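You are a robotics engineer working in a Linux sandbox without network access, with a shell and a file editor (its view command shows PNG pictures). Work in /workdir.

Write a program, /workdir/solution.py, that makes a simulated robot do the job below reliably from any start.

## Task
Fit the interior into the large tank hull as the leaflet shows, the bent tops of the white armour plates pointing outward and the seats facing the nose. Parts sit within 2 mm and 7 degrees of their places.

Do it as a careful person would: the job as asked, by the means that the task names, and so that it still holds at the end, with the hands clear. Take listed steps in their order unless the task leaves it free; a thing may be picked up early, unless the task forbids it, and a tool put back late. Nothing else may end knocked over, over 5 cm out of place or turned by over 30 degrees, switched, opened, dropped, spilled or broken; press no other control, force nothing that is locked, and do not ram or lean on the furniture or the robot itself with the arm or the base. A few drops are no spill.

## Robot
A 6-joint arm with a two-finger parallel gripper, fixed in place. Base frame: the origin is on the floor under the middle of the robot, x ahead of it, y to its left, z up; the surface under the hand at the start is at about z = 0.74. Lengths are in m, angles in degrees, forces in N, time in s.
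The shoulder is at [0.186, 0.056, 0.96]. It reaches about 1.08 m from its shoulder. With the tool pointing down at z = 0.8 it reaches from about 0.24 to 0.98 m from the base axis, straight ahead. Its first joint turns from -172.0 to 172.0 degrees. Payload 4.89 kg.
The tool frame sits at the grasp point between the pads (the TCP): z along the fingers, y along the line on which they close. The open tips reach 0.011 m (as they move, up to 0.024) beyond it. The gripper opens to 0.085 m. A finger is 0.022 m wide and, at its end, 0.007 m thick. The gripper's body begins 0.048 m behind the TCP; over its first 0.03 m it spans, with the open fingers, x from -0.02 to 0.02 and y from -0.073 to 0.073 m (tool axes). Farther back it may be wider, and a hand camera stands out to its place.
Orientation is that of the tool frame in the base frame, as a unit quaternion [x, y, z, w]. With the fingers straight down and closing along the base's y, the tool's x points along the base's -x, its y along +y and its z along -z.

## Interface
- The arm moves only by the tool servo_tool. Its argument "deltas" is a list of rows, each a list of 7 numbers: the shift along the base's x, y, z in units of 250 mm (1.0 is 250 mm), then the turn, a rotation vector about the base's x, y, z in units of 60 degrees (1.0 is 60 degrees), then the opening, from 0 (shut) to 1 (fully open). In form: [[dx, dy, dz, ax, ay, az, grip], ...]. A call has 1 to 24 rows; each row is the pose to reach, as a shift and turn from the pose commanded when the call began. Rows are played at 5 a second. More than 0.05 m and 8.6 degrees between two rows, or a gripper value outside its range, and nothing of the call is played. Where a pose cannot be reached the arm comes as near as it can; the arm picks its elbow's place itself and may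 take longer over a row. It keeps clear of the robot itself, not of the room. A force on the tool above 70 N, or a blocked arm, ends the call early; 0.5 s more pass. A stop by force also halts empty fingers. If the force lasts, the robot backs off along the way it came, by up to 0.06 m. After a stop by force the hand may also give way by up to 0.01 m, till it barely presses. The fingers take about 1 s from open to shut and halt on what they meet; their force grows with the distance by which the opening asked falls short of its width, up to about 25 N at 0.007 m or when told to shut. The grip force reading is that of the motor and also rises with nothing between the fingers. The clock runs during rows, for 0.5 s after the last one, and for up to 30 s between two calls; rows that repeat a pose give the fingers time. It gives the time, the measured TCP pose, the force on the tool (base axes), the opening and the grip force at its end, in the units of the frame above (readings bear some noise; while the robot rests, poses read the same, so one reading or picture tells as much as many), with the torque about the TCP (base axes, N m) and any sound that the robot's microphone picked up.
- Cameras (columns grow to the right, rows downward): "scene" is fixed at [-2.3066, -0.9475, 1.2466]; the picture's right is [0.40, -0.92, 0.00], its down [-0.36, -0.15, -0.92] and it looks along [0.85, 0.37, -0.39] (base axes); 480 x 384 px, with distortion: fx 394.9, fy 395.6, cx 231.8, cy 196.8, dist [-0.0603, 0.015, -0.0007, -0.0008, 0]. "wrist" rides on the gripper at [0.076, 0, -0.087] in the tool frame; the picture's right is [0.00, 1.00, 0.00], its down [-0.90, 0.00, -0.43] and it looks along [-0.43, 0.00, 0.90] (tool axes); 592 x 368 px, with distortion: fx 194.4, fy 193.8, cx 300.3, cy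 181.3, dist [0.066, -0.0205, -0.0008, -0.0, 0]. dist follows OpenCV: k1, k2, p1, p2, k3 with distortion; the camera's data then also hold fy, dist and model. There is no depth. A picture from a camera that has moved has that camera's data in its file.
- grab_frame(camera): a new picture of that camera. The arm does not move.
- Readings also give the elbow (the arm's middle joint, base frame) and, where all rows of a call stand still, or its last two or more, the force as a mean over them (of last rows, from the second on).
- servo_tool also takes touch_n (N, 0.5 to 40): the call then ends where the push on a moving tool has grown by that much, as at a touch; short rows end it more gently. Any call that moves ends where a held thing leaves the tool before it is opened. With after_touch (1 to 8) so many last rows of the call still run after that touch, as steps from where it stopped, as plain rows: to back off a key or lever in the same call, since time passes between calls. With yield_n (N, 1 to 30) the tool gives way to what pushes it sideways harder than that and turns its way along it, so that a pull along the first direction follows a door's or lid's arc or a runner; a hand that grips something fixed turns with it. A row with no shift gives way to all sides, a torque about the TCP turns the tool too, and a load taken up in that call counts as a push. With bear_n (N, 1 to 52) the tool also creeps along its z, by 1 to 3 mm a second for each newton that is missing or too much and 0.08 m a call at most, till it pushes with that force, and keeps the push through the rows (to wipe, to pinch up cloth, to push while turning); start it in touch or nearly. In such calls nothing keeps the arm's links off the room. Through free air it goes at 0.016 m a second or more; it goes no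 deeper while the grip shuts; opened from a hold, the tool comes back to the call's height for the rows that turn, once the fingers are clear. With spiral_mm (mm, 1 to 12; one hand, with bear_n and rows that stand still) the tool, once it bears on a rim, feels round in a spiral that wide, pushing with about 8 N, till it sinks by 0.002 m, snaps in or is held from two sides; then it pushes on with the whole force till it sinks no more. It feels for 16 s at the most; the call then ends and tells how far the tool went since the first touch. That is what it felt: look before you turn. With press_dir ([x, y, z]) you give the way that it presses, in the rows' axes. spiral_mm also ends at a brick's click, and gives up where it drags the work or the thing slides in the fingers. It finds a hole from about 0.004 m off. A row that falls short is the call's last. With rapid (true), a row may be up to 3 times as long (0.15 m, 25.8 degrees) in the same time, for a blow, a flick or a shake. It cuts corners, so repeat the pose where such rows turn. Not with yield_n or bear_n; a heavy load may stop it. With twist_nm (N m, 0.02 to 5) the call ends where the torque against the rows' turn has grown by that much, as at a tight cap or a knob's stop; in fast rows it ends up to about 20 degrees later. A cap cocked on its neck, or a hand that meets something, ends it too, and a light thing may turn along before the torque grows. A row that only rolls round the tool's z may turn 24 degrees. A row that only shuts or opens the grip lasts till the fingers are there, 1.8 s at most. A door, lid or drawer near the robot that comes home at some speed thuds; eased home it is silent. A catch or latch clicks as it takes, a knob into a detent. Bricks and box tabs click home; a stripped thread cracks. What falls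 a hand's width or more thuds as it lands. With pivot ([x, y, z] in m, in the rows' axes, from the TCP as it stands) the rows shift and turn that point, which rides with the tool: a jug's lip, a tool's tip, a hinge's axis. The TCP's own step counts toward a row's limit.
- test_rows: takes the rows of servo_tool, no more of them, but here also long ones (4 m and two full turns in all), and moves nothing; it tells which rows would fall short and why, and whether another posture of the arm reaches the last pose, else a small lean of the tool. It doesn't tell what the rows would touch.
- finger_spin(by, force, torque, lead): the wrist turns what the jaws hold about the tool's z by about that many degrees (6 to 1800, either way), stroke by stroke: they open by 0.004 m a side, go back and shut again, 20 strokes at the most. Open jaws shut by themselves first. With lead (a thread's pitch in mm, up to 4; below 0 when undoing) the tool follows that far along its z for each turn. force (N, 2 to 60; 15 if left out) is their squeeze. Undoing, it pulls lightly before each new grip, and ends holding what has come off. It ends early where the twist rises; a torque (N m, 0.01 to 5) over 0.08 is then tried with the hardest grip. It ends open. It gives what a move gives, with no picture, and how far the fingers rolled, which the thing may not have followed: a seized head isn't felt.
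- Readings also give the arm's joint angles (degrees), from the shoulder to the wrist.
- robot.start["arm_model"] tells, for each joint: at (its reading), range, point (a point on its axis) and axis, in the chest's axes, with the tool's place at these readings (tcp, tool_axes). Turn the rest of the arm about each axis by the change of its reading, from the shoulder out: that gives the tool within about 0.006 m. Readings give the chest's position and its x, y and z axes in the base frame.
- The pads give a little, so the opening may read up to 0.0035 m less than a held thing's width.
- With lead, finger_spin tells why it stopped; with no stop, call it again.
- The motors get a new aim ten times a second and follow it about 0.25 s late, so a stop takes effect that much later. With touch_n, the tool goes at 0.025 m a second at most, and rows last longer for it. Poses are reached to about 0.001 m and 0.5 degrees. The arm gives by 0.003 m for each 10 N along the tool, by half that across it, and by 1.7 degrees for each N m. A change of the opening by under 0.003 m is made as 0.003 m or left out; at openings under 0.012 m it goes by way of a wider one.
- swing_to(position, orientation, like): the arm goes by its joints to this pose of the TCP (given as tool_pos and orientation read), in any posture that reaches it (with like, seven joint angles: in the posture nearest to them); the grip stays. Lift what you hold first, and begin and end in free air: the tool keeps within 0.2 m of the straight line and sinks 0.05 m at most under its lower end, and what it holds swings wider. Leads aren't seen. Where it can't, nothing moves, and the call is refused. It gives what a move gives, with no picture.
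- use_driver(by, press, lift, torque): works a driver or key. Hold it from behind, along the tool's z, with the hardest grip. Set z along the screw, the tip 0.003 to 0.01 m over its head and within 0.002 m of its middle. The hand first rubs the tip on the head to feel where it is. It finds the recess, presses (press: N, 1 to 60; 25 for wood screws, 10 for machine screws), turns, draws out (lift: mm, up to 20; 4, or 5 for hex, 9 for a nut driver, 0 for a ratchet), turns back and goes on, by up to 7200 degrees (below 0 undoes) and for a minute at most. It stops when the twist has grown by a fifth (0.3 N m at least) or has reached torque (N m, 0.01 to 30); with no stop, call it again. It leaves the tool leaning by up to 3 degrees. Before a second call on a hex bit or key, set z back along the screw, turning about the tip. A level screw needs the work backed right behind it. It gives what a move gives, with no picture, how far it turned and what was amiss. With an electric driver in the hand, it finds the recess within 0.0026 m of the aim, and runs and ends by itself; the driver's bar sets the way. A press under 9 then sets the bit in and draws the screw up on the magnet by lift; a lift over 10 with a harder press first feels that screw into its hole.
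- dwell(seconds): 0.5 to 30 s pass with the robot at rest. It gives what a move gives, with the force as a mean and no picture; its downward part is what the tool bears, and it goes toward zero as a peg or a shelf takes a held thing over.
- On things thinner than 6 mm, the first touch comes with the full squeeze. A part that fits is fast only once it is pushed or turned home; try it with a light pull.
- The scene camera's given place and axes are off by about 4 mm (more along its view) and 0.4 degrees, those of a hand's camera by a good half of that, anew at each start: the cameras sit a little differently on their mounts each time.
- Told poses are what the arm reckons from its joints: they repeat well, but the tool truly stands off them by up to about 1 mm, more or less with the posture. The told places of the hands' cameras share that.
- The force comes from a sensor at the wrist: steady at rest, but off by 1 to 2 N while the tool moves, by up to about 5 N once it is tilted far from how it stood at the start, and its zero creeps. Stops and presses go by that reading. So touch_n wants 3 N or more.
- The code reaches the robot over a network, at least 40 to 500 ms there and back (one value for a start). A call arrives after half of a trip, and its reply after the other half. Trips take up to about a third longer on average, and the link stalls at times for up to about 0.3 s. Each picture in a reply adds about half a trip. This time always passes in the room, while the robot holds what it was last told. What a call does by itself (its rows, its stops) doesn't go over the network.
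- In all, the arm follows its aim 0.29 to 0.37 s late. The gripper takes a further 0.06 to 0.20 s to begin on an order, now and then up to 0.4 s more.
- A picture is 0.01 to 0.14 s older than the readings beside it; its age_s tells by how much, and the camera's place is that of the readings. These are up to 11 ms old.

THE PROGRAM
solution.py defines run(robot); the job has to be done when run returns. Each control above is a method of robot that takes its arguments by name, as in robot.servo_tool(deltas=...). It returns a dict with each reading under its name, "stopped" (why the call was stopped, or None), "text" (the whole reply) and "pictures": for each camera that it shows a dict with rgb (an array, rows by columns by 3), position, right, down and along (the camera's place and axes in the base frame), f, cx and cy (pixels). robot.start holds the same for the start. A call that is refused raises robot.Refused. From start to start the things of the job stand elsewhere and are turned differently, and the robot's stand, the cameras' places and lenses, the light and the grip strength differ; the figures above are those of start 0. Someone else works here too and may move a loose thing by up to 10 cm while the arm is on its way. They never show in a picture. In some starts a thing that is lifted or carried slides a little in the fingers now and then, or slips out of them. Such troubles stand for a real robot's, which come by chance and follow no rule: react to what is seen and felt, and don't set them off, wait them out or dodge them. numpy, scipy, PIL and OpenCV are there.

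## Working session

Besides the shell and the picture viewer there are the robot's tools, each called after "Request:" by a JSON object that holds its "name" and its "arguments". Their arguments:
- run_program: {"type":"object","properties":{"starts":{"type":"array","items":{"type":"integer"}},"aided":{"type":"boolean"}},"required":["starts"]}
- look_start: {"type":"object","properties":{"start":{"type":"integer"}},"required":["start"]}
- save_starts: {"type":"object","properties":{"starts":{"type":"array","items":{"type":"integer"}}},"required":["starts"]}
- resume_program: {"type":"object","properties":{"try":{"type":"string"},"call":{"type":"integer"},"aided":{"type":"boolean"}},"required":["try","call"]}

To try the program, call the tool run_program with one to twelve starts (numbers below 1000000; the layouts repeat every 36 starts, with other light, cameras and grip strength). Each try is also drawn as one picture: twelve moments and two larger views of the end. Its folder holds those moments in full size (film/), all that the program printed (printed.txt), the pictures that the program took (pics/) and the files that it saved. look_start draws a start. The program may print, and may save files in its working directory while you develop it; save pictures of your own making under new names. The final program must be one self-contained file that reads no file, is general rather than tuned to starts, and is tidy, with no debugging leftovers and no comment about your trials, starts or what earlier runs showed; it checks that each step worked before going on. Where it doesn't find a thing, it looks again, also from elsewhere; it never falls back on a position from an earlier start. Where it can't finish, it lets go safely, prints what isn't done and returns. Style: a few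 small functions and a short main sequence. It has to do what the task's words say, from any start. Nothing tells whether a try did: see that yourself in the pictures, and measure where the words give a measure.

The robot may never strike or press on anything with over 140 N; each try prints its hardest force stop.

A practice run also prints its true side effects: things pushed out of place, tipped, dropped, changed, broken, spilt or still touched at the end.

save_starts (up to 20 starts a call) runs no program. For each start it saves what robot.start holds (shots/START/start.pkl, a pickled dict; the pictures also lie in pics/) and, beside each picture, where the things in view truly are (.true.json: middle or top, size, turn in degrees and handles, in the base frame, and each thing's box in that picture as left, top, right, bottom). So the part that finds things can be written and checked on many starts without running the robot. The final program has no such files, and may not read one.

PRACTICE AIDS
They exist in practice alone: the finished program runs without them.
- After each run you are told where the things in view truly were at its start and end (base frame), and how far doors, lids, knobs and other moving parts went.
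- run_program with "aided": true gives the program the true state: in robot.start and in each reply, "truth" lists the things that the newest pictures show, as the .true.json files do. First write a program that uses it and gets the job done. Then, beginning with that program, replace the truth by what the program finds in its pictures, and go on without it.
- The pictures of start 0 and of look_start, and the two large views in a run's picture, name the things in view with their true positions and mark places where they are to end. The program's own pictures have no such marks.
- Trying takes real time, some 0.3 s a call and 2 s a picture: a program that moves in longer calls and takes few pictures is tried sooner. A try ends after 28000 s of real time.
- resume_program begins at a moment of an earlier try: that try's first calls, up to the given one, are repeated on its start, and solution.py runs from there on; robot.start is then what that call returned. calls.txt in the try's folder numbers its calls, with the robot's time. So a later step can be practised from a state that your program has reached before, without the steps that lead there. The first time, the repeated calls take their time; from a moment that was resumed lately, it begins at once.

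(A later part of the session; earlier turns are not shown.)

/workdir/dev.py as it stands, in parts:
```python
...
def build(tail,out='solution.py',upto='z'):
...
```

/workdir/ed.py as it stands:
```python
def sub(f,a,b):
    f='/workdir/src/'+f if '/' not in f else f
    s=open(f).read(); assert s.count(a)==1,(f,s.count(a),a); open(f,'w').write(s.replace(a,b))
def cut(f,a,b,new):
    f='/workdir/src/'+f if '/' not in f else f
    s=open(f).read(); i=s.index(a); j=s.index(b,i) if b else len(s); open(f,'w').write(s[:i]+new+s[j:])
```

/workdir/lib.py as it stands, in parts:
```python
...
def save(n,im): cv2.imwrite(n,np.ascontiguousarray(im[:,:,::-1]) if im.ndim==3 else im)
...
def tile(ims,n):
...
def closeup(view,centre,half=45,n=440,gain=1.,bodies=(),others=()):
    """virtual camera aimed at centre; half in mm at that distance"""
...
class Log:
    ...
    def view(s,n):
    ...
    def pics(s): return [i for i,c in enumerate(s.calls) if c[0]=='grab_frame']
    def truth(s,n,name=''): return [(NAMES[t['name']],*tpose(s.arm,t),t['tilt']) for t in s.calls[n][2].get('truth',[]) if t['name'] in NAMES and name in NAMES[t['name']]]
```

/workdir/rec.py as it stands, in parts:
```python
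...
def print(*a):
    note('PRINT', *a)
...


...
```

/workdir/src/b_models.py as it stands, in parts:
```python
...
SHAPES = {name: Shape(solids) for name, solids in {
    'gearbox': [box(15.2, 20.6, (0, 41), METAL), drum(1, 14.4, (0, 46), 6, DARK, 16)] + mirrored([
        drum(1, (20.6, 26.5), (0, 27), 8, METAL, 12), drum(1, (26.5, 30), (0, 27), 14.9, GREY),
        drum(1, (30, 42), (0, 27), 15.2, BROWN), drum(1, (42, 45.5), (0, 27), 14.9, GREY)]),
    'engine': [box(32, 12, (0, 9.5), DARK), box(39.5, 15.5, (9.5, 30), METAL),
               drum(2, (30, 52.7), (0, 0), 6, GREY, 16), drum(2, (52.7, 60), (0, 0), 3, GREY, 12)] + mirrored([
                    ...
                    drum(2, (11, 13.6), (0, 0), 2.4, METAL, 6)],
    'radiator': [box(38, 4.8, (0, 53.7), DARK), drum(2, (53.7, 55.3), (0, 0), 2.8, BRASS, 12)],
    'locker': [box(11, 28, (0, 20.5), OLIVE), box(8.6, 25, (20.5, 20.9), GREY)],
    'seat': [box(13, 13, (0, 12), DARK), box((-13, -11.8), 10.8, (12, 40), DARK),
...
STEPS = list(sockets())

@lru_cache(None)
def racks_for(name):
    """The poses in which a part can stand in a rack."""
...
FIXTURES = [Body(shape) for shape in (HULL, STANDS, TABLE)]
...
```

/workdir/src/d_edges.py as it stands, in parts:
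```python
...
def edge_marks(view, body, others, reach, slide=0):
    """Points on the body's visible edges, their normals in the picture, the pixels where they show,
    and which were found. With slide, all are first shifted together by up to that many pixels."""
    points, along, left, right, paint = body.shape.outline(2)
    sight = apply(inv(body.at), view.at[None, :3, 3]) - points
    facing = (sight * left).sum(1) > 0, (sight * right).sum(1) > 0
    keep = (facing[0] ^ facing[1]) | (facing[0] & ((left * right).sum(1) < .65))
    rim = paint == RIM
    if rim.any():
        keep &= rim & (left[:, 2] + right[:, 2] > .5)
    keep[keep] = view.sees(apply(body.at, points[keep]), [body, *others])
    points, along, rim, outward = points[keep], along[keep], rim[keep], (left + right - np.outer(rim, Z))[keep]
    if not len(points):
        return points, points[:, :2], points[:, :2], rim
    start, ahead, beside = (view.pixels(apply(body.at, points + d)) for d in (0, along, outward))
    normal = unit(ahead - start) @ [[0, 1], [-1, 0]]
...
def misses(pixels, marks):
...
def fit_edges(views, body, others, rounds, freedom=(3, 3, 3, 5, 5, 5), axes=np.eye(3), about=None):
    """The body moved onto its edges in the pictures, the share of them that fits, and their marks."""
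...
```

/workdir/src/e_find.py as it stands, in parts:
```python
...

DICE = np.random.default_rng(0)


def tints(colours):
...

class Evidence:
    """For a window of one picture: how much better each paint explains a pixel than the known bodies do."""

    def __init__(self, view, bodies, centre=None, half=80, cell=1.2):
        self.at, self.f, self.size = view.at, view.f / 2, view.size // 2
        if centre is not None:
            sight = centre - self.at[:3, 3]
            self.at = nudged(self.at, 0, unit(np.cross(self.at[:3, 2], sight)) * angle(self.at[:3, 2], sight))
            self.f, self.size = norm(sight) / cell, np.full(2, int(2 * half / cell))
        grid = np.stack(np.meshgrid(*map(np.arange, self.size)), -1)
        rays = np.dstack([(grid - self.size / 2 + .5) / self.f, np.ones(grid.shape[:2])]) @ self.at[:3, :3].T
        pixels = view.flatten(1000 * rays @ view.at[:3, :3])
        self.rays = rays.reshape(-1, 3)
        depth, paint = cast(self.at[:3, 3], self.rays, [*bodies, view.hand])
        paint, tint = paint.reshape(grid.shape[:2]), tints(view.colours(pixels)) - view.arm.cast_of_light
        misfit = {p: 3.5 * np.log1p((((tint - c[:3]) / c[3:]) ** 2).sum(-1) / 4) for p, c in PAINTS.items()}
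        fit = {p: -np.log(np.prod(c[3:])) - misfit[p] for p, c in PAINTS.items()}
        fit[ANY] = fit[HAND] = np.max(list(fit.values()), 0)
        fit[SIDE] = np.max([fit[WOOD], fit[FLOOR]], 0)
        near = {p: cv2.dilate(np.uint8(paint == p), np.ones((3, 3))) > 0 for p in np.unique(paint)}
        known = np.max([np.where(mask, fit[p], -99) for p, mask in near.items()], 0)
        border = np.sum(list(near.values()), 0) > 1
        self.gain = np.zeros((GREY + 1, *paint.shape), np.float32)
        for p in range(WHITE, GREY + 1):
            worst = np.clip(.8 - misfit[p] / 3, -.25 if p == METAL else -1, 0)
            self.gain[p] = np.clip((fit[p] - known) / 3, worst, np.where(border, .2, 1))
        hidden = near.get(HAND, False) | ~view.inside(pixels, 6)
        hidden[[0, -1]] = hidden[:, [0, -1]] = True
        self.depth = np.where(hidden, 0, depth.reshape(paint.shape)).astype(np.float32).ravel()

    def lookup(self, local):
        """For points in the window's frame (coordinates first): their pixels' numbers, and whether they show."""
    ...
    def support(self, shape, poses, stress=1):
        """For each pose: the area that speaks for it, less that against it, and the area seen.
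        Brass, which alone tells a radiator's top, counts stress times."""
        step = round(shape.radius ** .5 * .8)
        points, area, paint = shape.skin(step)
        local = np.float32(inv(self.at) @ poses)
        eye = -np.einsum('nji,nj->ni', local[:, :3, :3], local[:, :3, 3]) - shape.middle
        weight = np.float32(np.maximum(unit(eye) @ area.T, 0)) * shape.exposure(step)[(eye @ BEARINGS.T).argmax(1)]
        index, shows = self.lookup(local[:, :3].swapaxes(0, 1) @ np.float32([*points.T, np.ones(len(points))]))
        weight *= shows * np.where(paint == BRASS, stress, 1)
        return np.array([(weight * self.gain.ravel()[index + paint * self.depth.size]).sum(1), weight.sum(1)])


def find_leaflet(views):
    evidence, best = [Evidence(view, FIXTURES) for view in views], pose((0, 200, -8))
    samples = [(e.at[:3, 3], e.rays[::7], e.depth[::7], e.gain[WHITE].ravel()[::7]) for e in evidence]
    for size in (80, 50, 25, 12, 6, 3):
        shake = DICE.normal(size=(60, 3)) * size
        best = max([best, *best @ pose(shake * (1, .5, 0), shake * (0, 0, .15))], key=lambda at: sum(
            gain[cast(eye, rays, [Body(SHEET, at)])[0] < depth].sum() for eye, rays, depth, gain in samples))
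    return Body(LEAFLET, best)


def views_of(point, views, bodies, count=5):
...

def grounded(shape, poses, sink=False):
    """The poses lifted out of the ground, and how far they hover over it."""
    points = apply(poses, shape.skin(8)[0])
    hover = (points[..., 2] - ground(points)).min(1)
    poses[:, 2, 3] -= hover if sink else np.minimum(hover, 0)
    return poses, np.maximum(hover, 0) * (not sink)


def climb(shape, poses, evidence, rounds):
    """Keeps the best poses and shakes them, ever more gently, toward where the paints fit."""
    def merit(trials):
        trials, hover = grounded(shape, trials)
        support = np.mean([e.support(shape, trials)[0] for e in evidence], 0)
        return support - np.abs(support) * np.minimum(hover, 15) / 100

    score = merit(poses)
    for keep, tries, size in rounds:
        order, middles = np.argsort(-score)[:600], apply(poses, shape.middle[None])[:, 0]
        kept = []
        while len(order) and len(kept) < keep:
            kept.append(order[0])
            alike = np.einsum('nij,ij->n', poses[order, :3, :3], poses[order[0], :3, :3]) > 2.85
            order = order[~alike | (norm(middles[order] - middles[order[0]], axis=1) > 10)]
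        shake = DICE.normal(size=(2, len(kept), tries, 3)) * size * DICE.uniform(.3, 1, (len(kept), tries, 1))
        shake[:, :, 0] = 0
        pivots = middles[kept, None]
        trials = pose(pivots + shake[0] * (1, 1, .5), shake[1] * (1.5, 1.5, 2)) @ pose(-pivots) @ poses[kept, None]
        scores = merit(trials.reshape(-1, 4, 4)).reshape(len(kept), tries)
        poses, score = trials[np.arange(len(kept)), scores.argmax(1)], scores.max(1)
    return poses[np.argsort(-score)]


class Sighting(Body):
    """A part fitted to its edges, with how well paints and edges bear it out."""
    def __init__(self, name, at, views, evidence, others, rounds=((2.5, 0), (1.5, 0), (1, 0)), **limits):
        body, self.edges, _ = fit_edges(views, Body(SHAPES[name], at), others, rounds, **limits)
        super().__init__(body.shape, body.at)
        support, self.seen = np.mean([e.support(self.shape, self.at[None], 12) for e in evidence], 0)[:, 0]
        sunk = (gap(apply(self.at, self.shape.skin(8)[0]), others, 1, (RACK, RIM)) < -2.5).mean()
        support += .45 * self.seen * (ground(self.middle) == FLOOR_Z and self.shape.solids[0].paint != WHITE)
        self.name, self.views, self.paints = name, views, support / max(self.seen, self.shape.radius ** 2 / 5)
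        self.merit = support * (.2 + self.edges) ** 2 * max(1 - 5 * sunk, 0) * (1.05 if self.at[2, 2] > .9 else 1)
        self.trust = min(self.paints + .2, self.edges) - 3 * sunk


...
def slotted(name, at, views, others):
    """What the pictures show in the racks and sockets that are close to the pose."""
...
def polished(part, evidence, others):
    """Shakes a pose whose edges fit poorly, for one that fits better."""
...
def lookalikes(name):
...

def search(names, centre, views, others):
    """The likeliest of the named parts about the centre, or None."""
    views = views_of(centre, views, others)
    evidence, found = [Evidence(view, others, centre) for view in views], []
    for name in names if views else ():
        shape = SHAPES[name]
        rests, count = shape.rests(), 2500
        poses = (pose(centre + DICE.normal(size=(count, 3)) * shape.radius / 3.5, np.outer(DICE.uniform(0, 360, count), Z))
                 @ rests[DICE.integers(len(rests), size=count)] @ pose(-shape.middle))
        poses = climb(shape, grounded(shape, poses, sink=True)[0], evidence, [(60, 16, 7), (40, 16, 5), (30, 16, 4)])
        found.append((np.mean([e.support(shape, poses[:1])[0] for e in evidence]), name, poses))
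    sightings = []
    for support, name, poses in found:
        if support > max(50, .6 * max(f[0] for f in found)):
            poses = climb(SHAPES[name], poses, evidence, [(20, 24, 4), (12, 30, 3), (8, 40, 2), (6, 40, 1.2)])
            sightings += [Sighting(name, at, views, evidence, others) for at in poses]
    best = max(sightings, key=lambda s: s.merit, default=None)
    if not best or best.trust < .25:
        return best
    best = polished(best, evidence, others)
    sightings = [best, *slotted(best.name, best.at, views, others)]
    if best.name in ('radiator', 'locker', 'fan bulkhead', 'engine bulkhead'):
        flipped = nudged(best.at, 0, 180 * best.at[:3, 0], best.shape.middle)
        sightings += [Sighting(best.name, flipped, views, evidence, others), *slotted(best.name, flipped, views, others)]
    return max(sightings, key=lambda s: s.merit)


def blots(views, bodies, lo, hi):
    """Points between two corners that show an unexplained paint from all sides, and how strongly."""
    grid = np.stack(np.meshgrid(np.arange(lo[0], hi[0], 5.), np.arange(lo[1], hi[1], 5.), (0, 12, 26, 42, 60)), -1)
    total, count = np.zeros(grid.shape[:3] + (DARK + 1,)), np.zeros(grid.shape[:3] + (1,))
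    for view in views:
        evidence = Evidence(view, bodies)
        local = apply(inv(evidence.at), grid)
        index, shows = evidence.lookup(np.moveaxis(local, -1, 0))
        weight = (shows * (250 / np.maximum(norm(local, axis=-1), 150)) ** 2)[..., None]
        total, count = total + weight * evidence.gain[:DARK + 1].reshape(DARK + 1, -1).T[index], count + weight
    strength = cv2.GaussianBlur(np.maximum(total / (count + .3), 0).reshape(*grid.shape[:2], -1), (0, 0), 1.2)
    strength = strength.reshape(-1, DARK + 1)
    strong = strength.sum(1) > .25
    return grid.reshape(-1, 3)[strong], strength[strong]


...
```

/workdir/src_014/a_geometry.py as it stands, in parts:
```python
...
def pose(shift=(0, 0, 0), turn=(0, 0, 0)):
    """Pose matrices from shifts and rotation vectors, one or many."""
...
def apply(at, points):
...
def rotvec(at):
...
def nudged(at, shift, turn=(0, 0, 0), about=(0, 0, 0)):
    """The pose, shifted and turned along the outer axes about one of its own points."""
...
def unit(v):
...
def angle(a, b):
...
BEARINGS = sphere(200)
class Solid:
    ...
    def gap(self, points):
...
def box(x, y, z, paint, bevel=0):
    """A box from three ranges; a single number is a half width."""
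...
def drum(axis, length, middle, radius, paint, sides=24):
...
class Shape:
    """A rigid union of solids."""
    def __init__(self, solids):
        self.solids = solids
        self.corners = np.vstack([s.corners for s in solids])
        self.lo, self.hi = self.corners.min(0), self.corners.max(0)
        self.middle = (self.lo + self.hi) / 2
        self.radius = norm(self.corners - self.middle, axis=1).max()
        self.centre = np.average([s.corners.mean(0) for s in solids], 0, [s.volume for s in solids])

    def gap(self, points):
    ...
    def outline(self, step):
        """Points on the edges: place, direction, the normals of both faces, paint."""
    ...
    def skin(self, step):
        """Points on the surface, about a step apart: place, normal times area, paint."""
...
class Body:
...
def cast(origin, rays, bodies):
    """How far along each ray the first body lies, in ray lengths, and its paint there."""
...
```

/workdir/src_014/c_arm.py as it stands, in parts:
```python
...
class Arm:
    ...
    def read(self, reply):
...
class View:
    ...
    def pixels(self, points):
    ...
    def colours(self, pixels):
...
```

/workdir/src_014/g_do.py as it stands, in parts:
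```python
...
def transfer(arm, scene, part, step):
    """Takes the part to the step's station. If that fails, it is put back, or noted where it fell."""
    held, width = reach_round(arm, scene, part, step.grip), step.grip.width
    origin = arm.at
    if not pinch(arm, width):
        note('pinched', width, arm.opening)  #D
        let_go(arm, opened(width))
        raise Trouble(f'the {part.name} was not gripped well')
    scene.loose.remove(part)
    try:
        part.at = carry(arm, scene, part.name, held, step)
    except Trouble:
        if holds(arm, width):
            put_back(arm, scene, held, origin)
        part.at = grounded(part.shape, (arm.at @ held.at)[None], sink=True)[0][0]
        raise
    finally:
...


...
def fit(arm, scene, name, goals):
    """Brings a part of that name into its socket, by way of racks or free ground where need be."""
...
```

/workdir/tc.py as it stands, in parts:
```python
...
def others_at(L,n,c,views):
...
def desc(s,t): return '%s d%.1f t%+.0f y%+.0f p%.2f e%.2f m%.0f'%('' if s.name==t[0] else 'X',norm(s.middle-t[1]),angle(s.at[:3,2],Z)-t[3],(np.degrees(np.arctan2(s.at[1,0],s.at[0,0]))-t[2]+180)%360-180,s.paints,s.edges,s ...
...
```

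View /workdir/v/a.png

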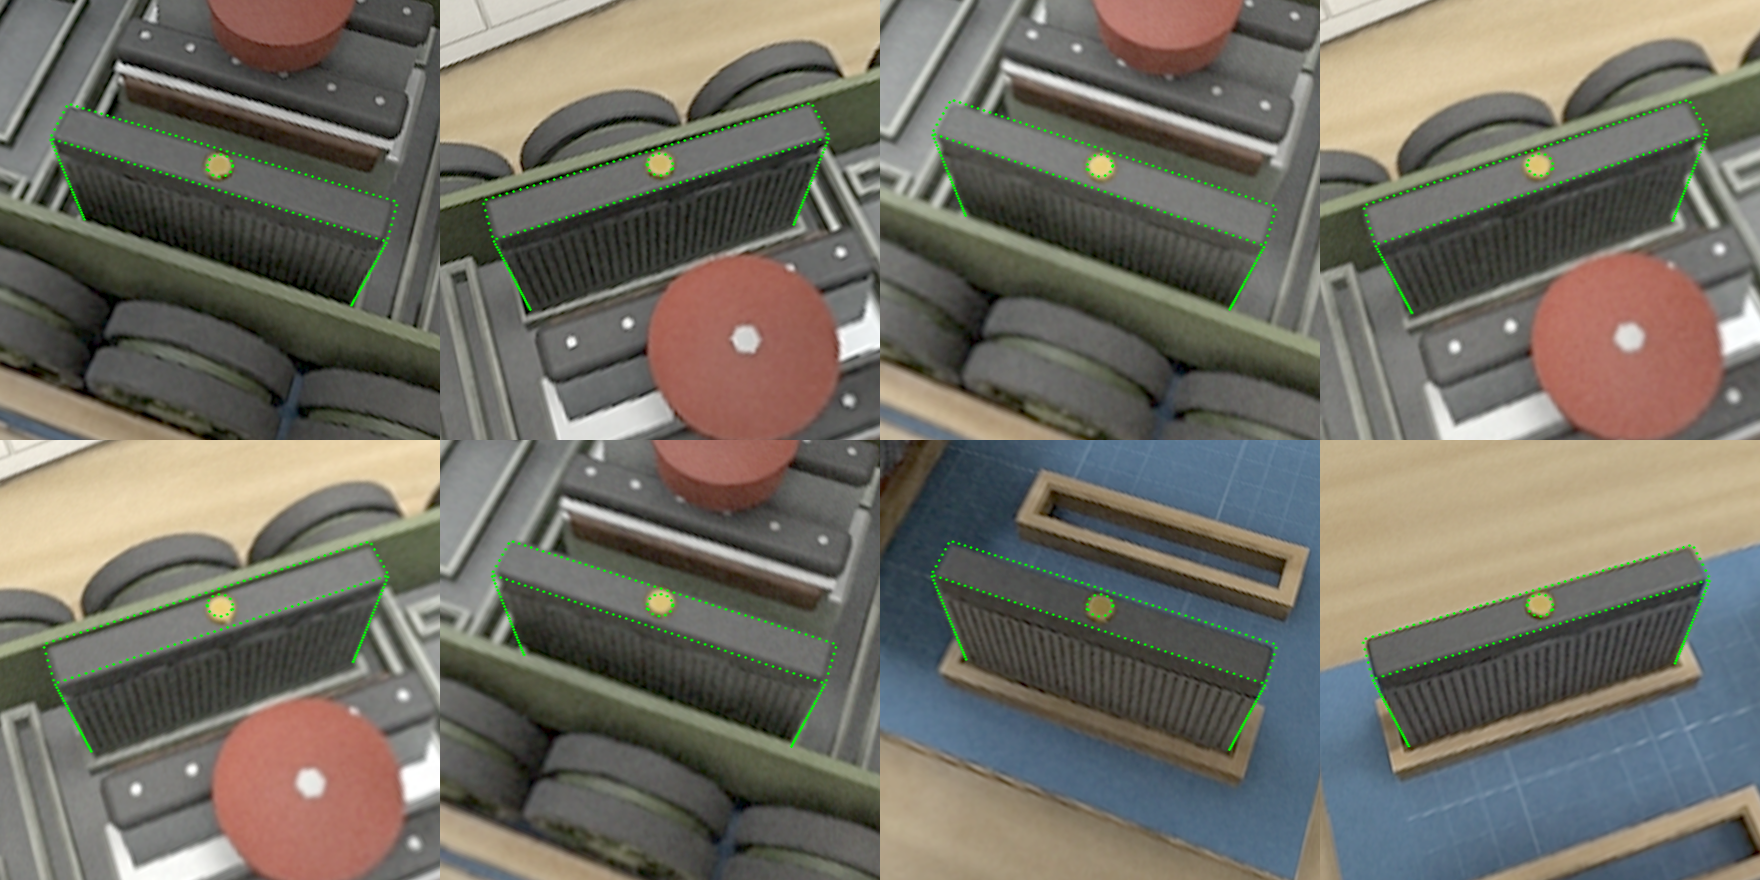

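```bash
cd /workdir && cat > dims.py <<'E'
from tc import *
def cases(name,runs=(4,7,11,13,2,9),most=14):
    out=[]
    for s in runs:
        L=Log('014_start%d'%s)
        for n,kind,S in L.notes:
            if kind=='check' and len(S)==3 and S[0][0]==name:
                B=Body(SHAPES[name],S[0][1]); P=[k for k in L.pics() if k<=n][-2:]
                slots=racks_for(name)+[g for k,gs in STEPS if k==name for g in gs]
                sl=[x for x in slots if norm(Body(B.shape,x.at).middle-B.middle)<4 and norm(rotvec(x.at@inv(B.at)))<9]
                if sl: V=[L.view(k) for k in P]; out.append((V,sl[0].at,others_at(L,n,B.middle,V)))
    return out[::max(1,len(out)//most)]
def score(build,p,C,lean=0):
    sh=Shape(build(*p)); e=[]
    for V,at,O in C:
        b,s,m=fit_edges(V,Body(sh,at),O,((1.5,0),(1,0)),freedom=(.5,.5,.3,1,1,.5))
        d=np.concatenate([misses(v.pixels(apply(b.at,k[0])),k) for v,k in zip(V,m)]); e.append(np.exp(-(d/.45)**2).sum()/sum(len(k[0]) for k in m))
    return np.mean(e)
def tune(build,p,C):
    p=np.array(p,float); best=score(build,p,C); print('start',p,best)
    for step in (.6,.3,.15):
        for i in range(len(p)):
            for sg in (1,-1):
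                moved=False
                while True:
                    q=p.copy(); q[i]+=sg*step; s=score(build,q,C)
                    if s>best+.001: p,best,moved=q,s,True
                    else: break
                if moved: break
        print(step,p,round(best,3),flush=True)
if sys.argv[1]=='r':
    C=cases('radiator'); print(len(C),score(lambda:SHAPES['radiator'].solids,[],C))
    tune(lambda a,b,h,t,c,d,r,k:[box(c,d,(0,t),DARK),box(a,b,(t,h),DARK),drum(2,(h,k),(0,0),r,BRASS,12)],[37.7,4.8,53.7,46.5,36.5,3.6,2.8,55.3],C)
else:
    C=cases('locker'); print(len(C))
    tune(lambda a,b,h,c,d:[box(a,b,(0,h),OLIVE),box(c,d,(h,h+.4),GREY)],[11,28,20.5,8.6,25],C)
    C=cases('fan bulkhead'); print(len(C))
    tune(lambda a,b,h,c,z,r:[box(a,b,(0,h),RED),drum(0,c,(0,z),r,GREY)],[2,56,54,4.4,31.7,18.5],C)
E
(python3 dims.py r > o1.txt 2>&1 & python3 dims.py l > o2.txt 2>&1; wait); cat o1.txt o2.txt
```

```text
16 0.5425236417943322
start [37.7  4.8 53.7 46.5 36.5  3.6  2.8 55.3] 0.5120821881214732
0.6 [37.7  4.8 53.7 46.5 34.1  3.6  2.8 55.3] 0.542
0.3 [37.7  4.5 53.7 46.8 34.1  3.3  2.8 55.3] 0.603
0.15 [37.55  4.5  53.7  46.65 34.1   3.45  2.8  55.3 ] 0.61
12
start [11.  28.  20.5  8.6 25. ] 0.7078236666716596
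0.6 [11.  28.  20.5  8.6 25. ] 0.708
0.3 [10.7 28.  20.5  8.6 25. ] 0.762
0.15 [10.7 28.  20.5  8.6 25. ] 0.762
11
start [ 2.  56.  54.   4.4 31.7 18.5] 0.6969213462112348
0.6 [ 2.  56.  54.   4.4 31.7 18.5] 0.697
0.3 [ 2.  56.  54.   4.4 31.4 18.5] 0.702
0.15 [ 2.15 55.85 54.    4.4  31.4  18.35] 0.73
```

```bash
cd /workdir && cat > t.py <<'E'
from lib import *
ims=[]
L=Log('014_start4'); b=Body(Shape([box(36.3,3.5,(0,46.7),DARK),box(37.6,4.5,(46.7,53.7),DARK)]),pose((-335.2,75,0)))
P=[k for k in L.pics() if 172<=k<=177]
for k in P[:3]:
    ims.append(closeup(L.view(k),b.middle+5*Z,50,600,gain=2.))
for k in P[:3]:
    ims.append(closeup(L.view(k),b.middle+5*Z,50,600,gain=2.,bodies=[b],others=FIXTURES))
save('v/a.png',tile(ims,3))
E
python3 t.py
```

```text
(no output)
```

View /workdir/v/a.png

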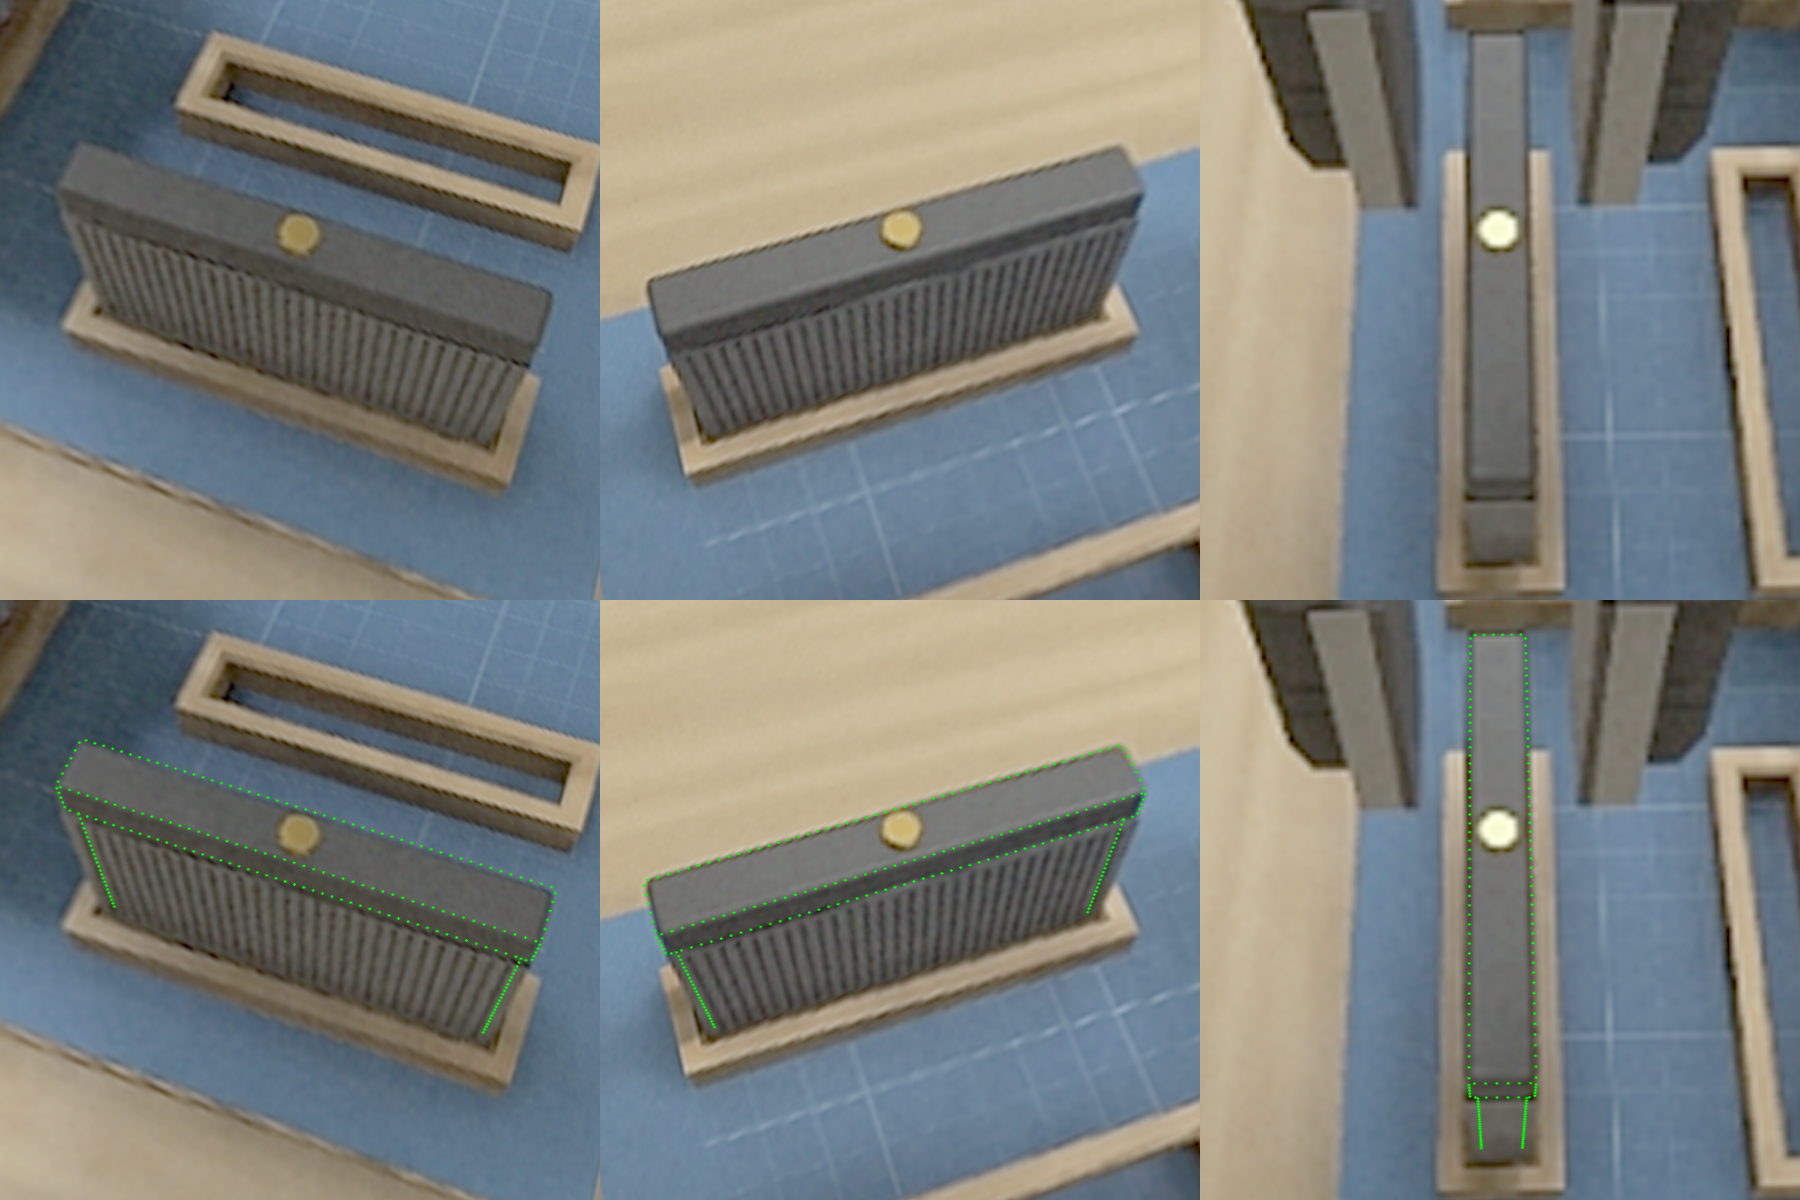

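```bash
cd /workdir && cat > t.py <<'E'
import sys; s=open('dims.py').read(); exec(s[:s.index("if sys.argv[1]")])
C=cases('radiator')
if sys.argv[1]=='a': tune(lambda a,b,h,t,c,d,v:[box(c,d,(0,t),DARK),box(a,b,(t,h),DARK,v),drum(2,(h,55.3),(0,0),2.8,BRASS,12)],[38,5,54,46,38,5,1],C)
else: tune(lambda a,b,h,t,c,d:[box(c,d,(0,t),DARK),box(a,b,(t,h),DARK),drum(2,(h,55.3),(0,0),2.8,BRASS,12)],[37.6,4.5,53.7,46,38,5],C)
E
(python3 t.py a > o1.txt 2>&1 & python3 t.py b > o2.txt 2>&1; wait); cat o1.txt o2.txt
```

```text
start [38.  5. 54. 46. 38.  5.  1.] 0.5969558976656979
0.6 [38.   5.  53.4 46.  38.   5.   1. ] 0.599
0.3 [38.   5.  53.7 46.3 38.   4.7  1. ] 0.61
0.15 [38.    5.   53.7  46.3  38.15  4.7   1.  ] 0.612
start [37.6  4.5 53.7 46.  38.   5. ] 0.6365708053264316
0.6 [37.6  4.5 53.7 46.  38.   5. ] 0.637
0.3 [37.6  4.5 53.7 46.3 38.   5. ] 0.639
0.15 [37.6  4.5 53.7 46.3 38.   5. ] 0.639
```

```bash
cd /workdir && cat > t.py <<'E'
from ed import *
sub('b_models.py',"[box(38, 4.8, (0, 53.7), DARK), drum(2, (53.7, 55.3), (0, 0), 2.8, BRASS, 12)]","[box(38, 5, (0, 46.3), DARK), box(37.6, 4.5, (46.3, 53.7), DARK),\n                 drum(2, (53.7, 55.3), (0, 0), 2.8, BRASS, 12)]")
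sub('b_models.py',"box(11, 28, (0, 20.5), OLIVE)","box(10.7, 28, (0, 20.5), OLIVE)")
cut('a_geometry.py','''    @lru_cache(None)
    def exposure''','''    @lru_cache(None)
    def rests''','''    def edges_shown(self, step, eye):
        """Which points of the outline lie on a contour or a sharp crease that faces the eye."""
        points, _, left, right, _ = self.outline(step)
        facing = ((eye - points) * left).sum(1) > 0, ((eye - points) * right).sum(1) > 0
        return (facing[0] ^ facing[1]) | (facing[0] & ((left * right).sum(1) < .65))

    @lru_cache(None)
    def exposure(self, step):
        """Which points of the skin and of the outline can be seen from each of the BEARINGS."""
        def bare(points):
            return np.array([(1 - cast(eye, points - eye, [Body(self)])[0]) * 300 < .3 for eye in eyes])

        eyes = self.middle + 300 * BEARINGS
        return bare(self.skin(step)[0]), bare(self.outline(step)[0]) & [self.edges_shown(step, eye) for eye in eyes]

''')
cut('d_edges.py',"    sight = apply(inv(body.at)","    rim = paint == RIM","    keep = body.shape.edges_shown(2, apply(inv(body.at), view.at[None, :3, 3]))\n")
sub('e_find.py',"""        hidden = near.get(HAND, False)""","""        self.lines = lines_in(view.colours(pixels), border)
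        self.gain[WHITE] -= np.float32(.5) * self.lines.max(0) ** 2
        hidden = near.get(HAND, False)""")
sub('e_find.py','''class Evidence:''','''def lines_in(colours, expected):
    """How strongly a line runs through or near each pixel, for eight directions. Expected lines count less."""
    across, down = (cv2.Sobel(np.log(colours + 25), -1, k, 1 - k) / 8 for k in (1, 0))
    lines = []
    for turn in np.arange(8) * np.pi / 8:
        rise = norm(down * np.cos(turn) - across * np.sin(turn), axis=2)
        rise -= norm(down * np.sin(turn) + across * np.cos(turn), axis=2)
        line = np.float32(np.clip(rise / .12, 0, 1) * np.where(expected, .7, 1))
        lines.append(.6 * line + .4 * cv2.blur(cv2.dilate(line, np.ones((3, 3))), (5, 5)))
    return np.array(lines)


class Evidence:''')
cut('e_find.py','''        step = round(shape.radius ** .5 * .8)''','''def find_leaflet''','''        points, area, paint = shape.skin(shape.grain)
        local, eye = self.relative(shape, poses)
        weight = np.float32(np.maximum(eye @ area.T, 0)) * shape.exposure(shape.grain)[0][(eye @ BEARINGS.T).argmax(1)]
        index, shows = self.lookup(local @ np.float32([*points.T, np.ones(len(points))]))
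        weight *= shows * np.where(paint == BRASS, stress, 1)
        return np.array([(weight * self.gain.ravel()[index + paint * self.depth.size]).sum(1), weight.sum(1)])

    def contour(self, shape, poses):
        """For each pose: the length of its edges that lie on lines, less that of those that don't."""
        points, along = shape.outline(shape.grain)[:2]
        local, eye = self.relative(shape, poses)
        index, shows = self.lookup(local @ np.float32([*points.T, np.ones(len(points))]))
        x, y = local[:2, :, :3] @ np.float32(along.T)
        weight = np.hypot(x, y) * shows * shape.exposure(shape.grain)[1][(eye @ BEARINGS.T).argmax(1)]
        direction = np.int32(np.arctan2(y, x) * (8 / np.pi) + 8.5) % 8
        return (weight * (self.lines.ravel()[index + direction * self.depth.size] - .3)).sum(1) * shape.grain

    def relative(self, shape, poses):
        """The poses in the window's frame (coordinates first), and the bearing of the eye from each."""
        local = np.float32(inv(self.at) @ poses)
        eye = -np.einsum('nji,nj->ni', local[:, :3, :3], local[:, :3, 3]) - shape.middle
        return local[:, :3].swapaxes(0, 1), np.float32(unit(eye))


''')
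sub('a_geometry.py',"        self.centre = np.average(","        self.grain = round(self.radius ** .5 * .8)\n        self.centre = np.average(")
cut('e_find.py','def grounded(','    score = merit(poses)','''def relief(centre, bodies, half=30, cell=2.5):
    """A function that gives the height of the bodies' tops under points near the centre."""
    eye = centre + 5000 * Z
    rays = np.c_[(np.argwhere(np.ones((2 * half + 1,) * 2)) - half) * cell, np.full((2 * half + 1) ** 2, -5000)]
    tops = np.maximum(eye[2] - 5000 * cast(eye, rays, bodies)[0], -8).reshape(2 * half + 1, -1)

    def height(points):
        cells = np.clip((points[..., :2] - centre[:2]) / cell + half + .5, 0, 2 * half).astype(int)
        return tops[cells[..., 0], cells[..., 1]]

    return height


def hover(shape, poses, surface=ground):
    """How far the shape is above the surface at each pose."""
    points = apply(poses, shape.outline(12)[0])
    return (points[..., 2] - surface(points)).min(-1)


def sunk(shape, poses, surface=ground):
    """The poses, let down onto the surface."""
    return pose(-hover(shape, poses, surface)[..., None] * Z) @ poses


def likeness(shape, poses, evidence):
    return np.mean([e.support(shape, poses)[0] + LINE_WORTH * e.contour(shape, poses) for e in evidence], 0)


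def climb(shape, poses, evidence, surface, rounds):
    """Keeps the best poses and shakes them, ever more gently, toward where paints and lines fit."""
    def merit(trials):
        trials[:, 2, 3] -= np.minimum(hover(shape, trials), 0)
        support = likeness(shape, trials, evidence)
        return support - np.abs(support) * np.clip(hover(shape, trials, surface), 0, 15) / 50

''')
sub('e_find.py',"DICE = np.random.default_rng(0)\n","DICE = np.random.default_rng(0)\nLINE_WORTH = 8\n")
sub('e_find.py',"        sunk = (gap(","        buried = (gap(")
sub('e_find.py',"max(1 - 5 * sunk, 0)","max(1 - 5 * buried, 0)")
sub('e_find.py',"- 3 * sunk","- 3 * buried")
cut('e_find.py','def search(','    best = max(sightings, key=lambda s: s.merit, default=None)','''def search(names, centre, views, others, tumbled=False):
    """The likeliest of the named parts about the centre, or None. If tumbled, it may lie any way up on anything."""
    views = views_of(centre, views, others)
    evidence, found = [Evidence(view, others, centre) for view in views], []
    surface, effort = relief(centre, others), 4 if tumbled else 1
    for name in names if views else ():
        shape, count = SHAPES[name], 2500 * effort ** 2
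        turns = shape.rests()[DICE.integers(len(shape.rests()), size=count)]
        if tumbled:
            turns[::2, :3, :3] = Rotation.from_quat(DICE.normal(size=(count // 2, 4))).as_matrix()
        poses = pose(centre + DICE.normal(0, shape.radius / 3.5, (count, 3)), np.outer(DICE.uniform(0, 360, count), Z))
        poses = sunk(shape, poses @ turns @ pose(-shape.middle), surface if tumbled else ground)
        poses[:, 2, 3] -= tumbled * DICE.exponential(5, count)
        poses = climb(shape, poses, evidence, surface, [(k * effort, 16, size) for k, size in ((60, 7), (40, 5), (30, 4))])
        found.append((likeness(shape, poses[:1], evidence)[0], name, poses))
    sightings = []
    for support, name, poses in found:
        if support > max(50, .6 * max(f[0] for f in found)):
            rounds = (20 * effort, 24, 4), (12 * effort, 30, 3), (8 * effort, 40, 2), (6, 40, 1.2)
            sightings += [Sighting(name, at, views, evidence, others)
                          for at in climb(SHAPES[name], poses, evidence, surface, rounds)]
''')
sub('e_find.py',"np.argsort(-score)[:600]","np.argsort(-score)[:10 * keep + 400]")
sub('g_do.py',"grounded(part.shape, (arm.at @ held.at)[None], sink=True)[0][0]","sunk(part.shape, arm.at @ held.at)")
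E
python3 t.py && cat > tc2.py <<'E'
from tc import *
import lib,os
CASES={'014_start4':(982,986,990,994),'014_start13':(552,556,560,568,581,593),'014_start7':(608,878),'014_start11':(659,663,667),'014_start2':(352,356,360,474,478)}
def data():
    out=[]
    for run,ns in CASES.items():
        L=Log(run)
        for n,kind,S in L.notes:
            if kind=='check' and len(S)==3 and n in ns:
                name,at=S[0]; B=Body(SHAPES[name],at); P=[k for k in L.pics() if k<=n][-2:]; views=[L.view(k) for k in P]
                t=min([t for k in P for t in L.truth(k) if t[0] in lookalikes(name)],key=lambda t:norm(t[1]-B.middle))
                out.append((run,n,name,B,views,t,others_at(L,n,t[1],views)))
    return out
if __name__=='__main__':
  D=data()
  for w in map(float,sys.argv[1:]):
    lib.LINE_WORTH=w; t0=time.time(); ok=0
    for run,n,name,B,views,t,O in D:
        se=search(lookalikes(name),B.middle,views,O,True); good=se.name==t[0] and norm(se.middle-t[1])<3 and abs(angle(se.at[:3,2],Z)-t[3])<4; ok+=good
        print(run[9:],n,t[3],desc(se,t),'' if good else 'BAD',flush=True)
    print(w,ok,len(D),(time.time()-t0)/len(D))
E
(python3 tc2.py 8 > o1.txt 2>&1 & python3 tc2.py 20 > o2.txt 2>&1; wait); paste o1.txt o2.txt
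```

```text
4 982 81  d1.9 t-1 y+0 p0.74 e0.86 m1379 	4 982 81  d1.9 t-1 y+1 p0.73 e0.84 m1323 
4 986 81  d1.9 t-1 y+0 p0.72 e0.83 m1271 	4 986 81  d2.0 t-1 y+0 p0.72 e0.83 m1270 
4 990 81  d2.1 t-2 y+1 p0.66 e0.81 m1116 	4 990 81  d1.8 t-0 y+0 p0.63 e0.85 m1158 
4 994 81  d1.9 t-1 y+0 p0.75 e0.84 m1347 	4 994 81  d1.9 t-1 y+0 p0.75 e0.84 m1354 
13 552 30  d2.2 t+3 y+180 p0.51 e0.64 m549 	13 552 30  d2.8 t+2 y-179 p0.51 e0.58 m475 
13 556 30  d1.4 t-1 y+0 p0.41 e0.92 m803 	13 556 30  d10.9 t+144 y-2 p0.39 e0.51 m311 BAD
13 560 30  d2.1 t-7 y+4 p0.39 e0.60 m404 BAD	13 560 30  d1.9 t+1 y+179 p0.46 e0.68 m536 
13 568 30  d11.5 t+143 y-3 p0.38 e0.54 m328 BAD	13 568 30  d10.4 t+141 y+177 p0.45 e0.57 m381 BAD
13 581 30  d3.0 t+6 y-179 p0.36 e0.63 m424 BAD	13 581 30  d4.1 t+58 y+89 p0.23 e0.58 m263 BAD
13 593 30  d4.5 t+9 y+180 p0.34 e0.62 m399 BAD	13 593 30  d5.5 t+9 y+180 p0.43 e0.62 m461 BAD
7 608 15  d3.4 t+5 y+3 p0.38 e0.54 m152 BAD	7 608 15  d10.2 t+149 y-180 p0.30 e0.52 m125 BAD
7 878 15  d0.6 t+1 y-0 p0.48 e0.77 m335 	7 878 15  d3.0 t+7 y+176 p0.60 e0.57 m244 BAD
11 659 30  d2.0 t-1 y-0 p0.35 e0.92 m651 	11 659 30 X d13.5 t+60 y+90 p0.18 e0.67 m214 BAD
11 663 30  d2.2 t-1 y+0 p0.51 e0.84 m588 	11 663 30  d8.5 t+130 y-178 p0.44 e0.54 m273 BAD
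11 667 30  d2.8 t-3 y-0 p0.43 e0.76 m423 	11 667 30  d9.9 t-8 y-179 p0.26 e0.47 m133 BAD
2 352 30  d4.9 t+8 y+180 p0.46 e0.60 m482 BAD	2 352 30  d3.4 t-7 y-1 p0.42 e0.73 m597 BAD
2 356 30  d6.2 t+131 y-3 p0.26 e0.48 m159 BAD	2 356 30  d2.1 t+3 y+180 p0.27 e0.62 m258 
2 360 30  d1.3 t-0 y-0 p0.30 e0.89 m546 	2 360 30  d4.6 t+9 y-179 p0.36 e0.56 m318 BAD
2 474 59  d9.3 t+31 y-90 p0.43 e0.73 m1018 BAD	2 474 59  d10.6 t+31 y-90 p0.36 e0.78 m952 BAD
2 478 59  d14.5 t-0 y-180 p0.46 e0.87 m1099 BAD	2 478 59  d4.0 t+31 y+90 p0.41 e0.70 m908 BAD
8.0 11 20 6.485711574554443	20.0 7 20 6.565124106407166
```

```bash
cd /workdir && cat > t.py <<'E'
from ed import *
cut('e_find.py','''    sightings = []
    for support, name, poses in found:''','\n\ndef blots','''    sightings = []
    for support, name, poses in found:
        if support > max(50, .6 * max(f[0] for f in found)):
            shape, rounds = SHAPES[name], [(k * effort, 30, size) for k, size in FINE]
            poses = climb(shape, poses, evidence, surface, rounds)[:5]
            pivot = shape.solids[0].corners.mean(0)
            turned = (poses[:3, None] @ pose(pivot) @ QUARTER_TURNS @ pose(-pivot)).reshape(-1, 4, 4)
            turned = climb(shape, turned, evidence, surface, rounds)[:5]
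            sightings += [Sighting(name, at, views, evidence, others) for at in (*poses, *turned)]
    best = max(sightings, key=lambda seen: seen.merit, default=None)
    if not best or best.trust < .25:
        return best
    best = polished(best, evidence, others)
    flipped = nudged(best.at, 0, 180 * best.at[:3, 0], best.shape.middle)
    return max([best, Sighting(best.name, flipped, views, evidence, others), *slotted(best.name, best.at, views, others),
                *slotted(best.name, flipped, views, others)], key=lambda seen: seen.merit)
''')
sub('e_find.py',"LINE_WORTH = 8\n","""LINE_WORTH = 8
FINE = (12, 4), (8, 3), (5, 2.5), (5, 2), (5, 1.2)
QUARTER_TURNS = pose(turn=Rotation.create_group('O').as_rotvec(True))
""")
sub('/workdir/tc2.py',"norm(se.middle-t[1])<3 and","norm(se.middle-t[1])<3.5 and se.edges>.74 and")
E
python3 t.py; (python3 tc2.py 4 > o1.txt 2>&1 & python3 tc2.py 8 > o2.txt 2>&1; wait); paste o1.txt o2.txt
```

```text
4 982 81  d1.9 t-1 y+0 p0.73 e0.85 m1336 	4 982 81  d2.0 t-1 y+0 p0.73 e0.85 m1350 
4 986 81  d2.0 t-1 y+0 p0.72 e0.83 m1275 	4 986 81  d1.7 t-1 y+1 p0.70 e0.83 m1262 
4 990 81  d1.8 t-0 y+0 p0.64 e0.84 m1163 	4 990 81  d1.8 t-0 y+0 p0.62 e0.83 m1100 
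4 994 81  d1.9 t-1 y+0 p0.75 e0.84 m1336 	4 994 81  d1.9 t-1 y+0 p0.75 e0.84 m1355 
13 552 30  d13.7 t+143 y+179 p0.47 e0.53 m364 BAD	13 552 30  d1.2 t-1 y+0 p0.47 e0.90 m911 
13 556 30  d1.5 t-1 y-0 p0.40 e0.94 m824 	13 556 30  d1.5 t-1 y-0 p0.41 e0.94 m828 
13 560 30  d1.5 t-1 y+0 p0.37 e0.91 m736 	13 560 30  d1.5 t-1 y+0 p0.37 e0.92 m751 
13 568 30  d4.7 t+60 y+90 p0.33 e0.59 m372 BAD	13 568 30  d1.5 t-1 y+0 p0.34 e0.95 m737 
13 581 30  d1.4 t-0 y-0 p0.35 e0.93 m734 	13 581 30  d1.4 t-0 y-0 p0.35 e0.90 m691 
13 593 30  d3.2 t+18 y-179 p0.27 e0.53 m286 BAD	13 593 30  d1.8 t-1 y-0 p0.37 e0.91 m787 
7 608 15  d1.2 t-2 y-0 p0.43 e0.76 m309 	7 608 15  d1.2 t-1 y+0 p0.42 e0.76 m301 
7 878 15  d0.7 t+1 y-0 p0.47 e0.77 m331 	7 878 15 X d4.2 t-1 y-1 p0.21 e0.73 m175 BAD
11 659 30  d2.0 t-1 y-0 p0.35 e0.92 m651 	11 659 30  d1.9 t-1 y-0 p0.36 e0.89 m630 
11 663 30  d1.6 t-0 y+0 p0.54 e0.82 m612 	11 663 30  d2.1 t-1 y+0 p0.51 e0.84 m600 
11 667 30  d2.8 t-2 y+0 p0.46 e0.76 m462 	11 667 30  d4.6 t+9 y+180 p0.43 e0.56 m283 BAD
2 352 30  d1.3 t-1 y-0 p0.37 e0.98 m879 	2 352 30  d1.3 t-1 y-0 p0.37 e0.98 m889 
2 356 30  d1.4 t-0 y-0 p0.27 e0.95 m482 	2 356 30  d4.5 t-0 y-1 p0.19 e0.69 m218 BAD
2 360 30  d1.3 t-0 y-0 p0.30 e0.89 m544 	2 360 30  d1.3 t-0 y-0 p0.30 e0.89 m550 
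2 474 59  d5.8 t-8 y-180 p0.45 e0.75 m1010 BAD	2 474 59  d1.4 t+1 y+0 p0.46 e0.89 m1274 
2 478 59  d14.4 t-0 y-180 p0.46 e0.85 m1060 BAD	2 478 59  d14.5 t-0 y-180 p0.46 e0.86 m1080 BAD
4.0 15 20 6.725066614151001	8.0 16 20 6.042393839359283
```

```bash
cd /workdir && ls runs | grep -E '^0(08|09|10|11|12|13)' | tr '\n' ' '; ls runs/*/found.pkl | wc -l; cat tp.py
```

```text
008_start0 008_start1 008_start10 008_start11 008_start2 008_start3 008_start4 008_start5 008_start6 008_start7 008_start8 008_start9 009_start17 009_start4 010_start11 010_start4 011_start4 011_start7 012_start11 012_start4 012_start7 013_start4 14
from lib import *
class A:
    def __init__(s,b): s.bench=b
    reaches=Arm.reaches
def named(n,at):
    b=Body(SHAPES[n],at); b.name=n; return b
def desc(chain):
    o=[]
    for st,g,c in chain:
        t=st.at@g.at; o.append('[%d,%d d%d w%.0f L%.0f h%.0f c%.1f]'%(*st.at[:2,3],st.depth,g.width,angle(t[:3,2],-Z),np.degrees(np.arctan2(t[1,0],t[0,0])),c))
    return ' '.join(o)
def test(run,only=None):
    bench,leaf,F=pickle.load(open('runs/%s/found.pkl'%run,'rb')); arm=A(bench)
    loose=[named(*f) for f in F]; fixed=FIXTURES+[Body(LEAFLET,leaf)]
    for name,goals in sockets():
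        c=[p for p in loose if p.name==name]
        if not c: print('none',name); continue
        part=c[0]; loose.remove(part); t=time.time()
        if only is None or only in name:
          try:
            step=plan(arm,part,goals,fixed,loose); chain,n=DEBUG['chain']
            print(run[-3:],name[:9],'t%.0f'%angle(part.at[:3,2],Z),'%.1fs n%d'%(time.time()-t,n),desc(chain),step.exit.round() if step.exit.any() else '',step.blocker and 'BLOCK '+step.blocker.name or '',flush=True)
          except Trouble as e: print(run[-3:],name,part.middle.round(),'FAIL %.1fs'%(time.time()-t),flush=True)
        fixed.append(named(name,goals[0].at))
if __name__=='__main__':
    for r in sys.argv[1:]:
        r,_,only=r.partition(':'); test(r if '_' in r else '008_start'+r,only or None)
```

```bash
cd /workdir && (python3 tf.py 0 1 2 3 4 5 009_start17 > o1.txt 2>&1 & python3 tf.py 6 7 8 9 10 11 009_start4 > o2.txt 2>&1; wait); cat o1.txt o2.txt | cut -c1-200
```

```text
Still running in the background as job /tmp/bash_jobs.1000/f6d28aa8e8ec (pid 5376).
```

```bash
cd /workdir && cat o1.txt o2.txt | cut -c1-200
```

```text
[ 75. 171.  -8.] 12.0 [ 445.47 -516.4   747.1 ] -135.04 008_start0 17 83s [1.75 1.95 0.5  0.79]
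[-121.  177.   -8.] -10.0 [ 410.12 -621.77  747.64] -134.98     short plate [ 328. -169.    6.] d 690.8 tilt 90/90 paints 0.80 edges 0.87 BAD
008_start1 17 70s [1.25 0.78 0.56 0.76]
[ 36. 181.  -8.] -13.0 [ 445.98 -445.54  747.39] -135.0 008_start2 17 72s [1.75 1.16 0.51 0.76]
[-19. 191.  -8.] 4.0 [ 516.24 -516.42  746.81] -134.99     gearbox [-394. -239.    9.] d 2.2 tilt 102/90 paints 0.49 edges 0.76 BAD
008_start3 17 58s [1.81 1.05 0.56 0.77]
[ 15. 181.  -8.] 9.0 [ 515.13 -587.42  747.34] -135.04 008_start4 17 72s [1.96 1.07 0.56 0.73]
[-54. 190.  -8.] 12.0 [ 374.71 -658.05  747.14] -135.01 008_start5 17 65s [1.8  1.44 0.56 0.71]
[-85. 174.  -8.] -2.0 [ 515.59 -516.53  747.44] -134.99 009_start17 17 86s [1.41 0.69 0.56 0.7 ]
[ 24. 183.  -8.] -0.0 [ 480.64 -550.88  746.8 ] -134.97 008_start6 17 176s [2.4  1.49 0.49 0.61]
[  9. 190.  -8.] 8.0 [ 444.76 -586.76  747.63] -135.02 008_start7 17 73s [1.34 0.88 0.57 0.72]
[-23. 174.  -8.] -10.0 [ 409.76 -550.58  746.99] -135.0     seat [439.  96.  13.] d 2.5 tilt 2/0 paints 0.49 edges 0.74 BAD
008_start8 17 127s [2.33 1.03 0.58 0.65]
[ 39. 189.  -8.] -0.0 [ 480.58 -551.78  747.55] -135.01 008_start9 17 65s [1.5  0.62 0.56 0.77]
[-118.  180.   -8.] -4.0 [ 445.88 -515.73  746.99] -135.01 008_start10 17 75s [2.16 0.96 0.52 0.71]
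```

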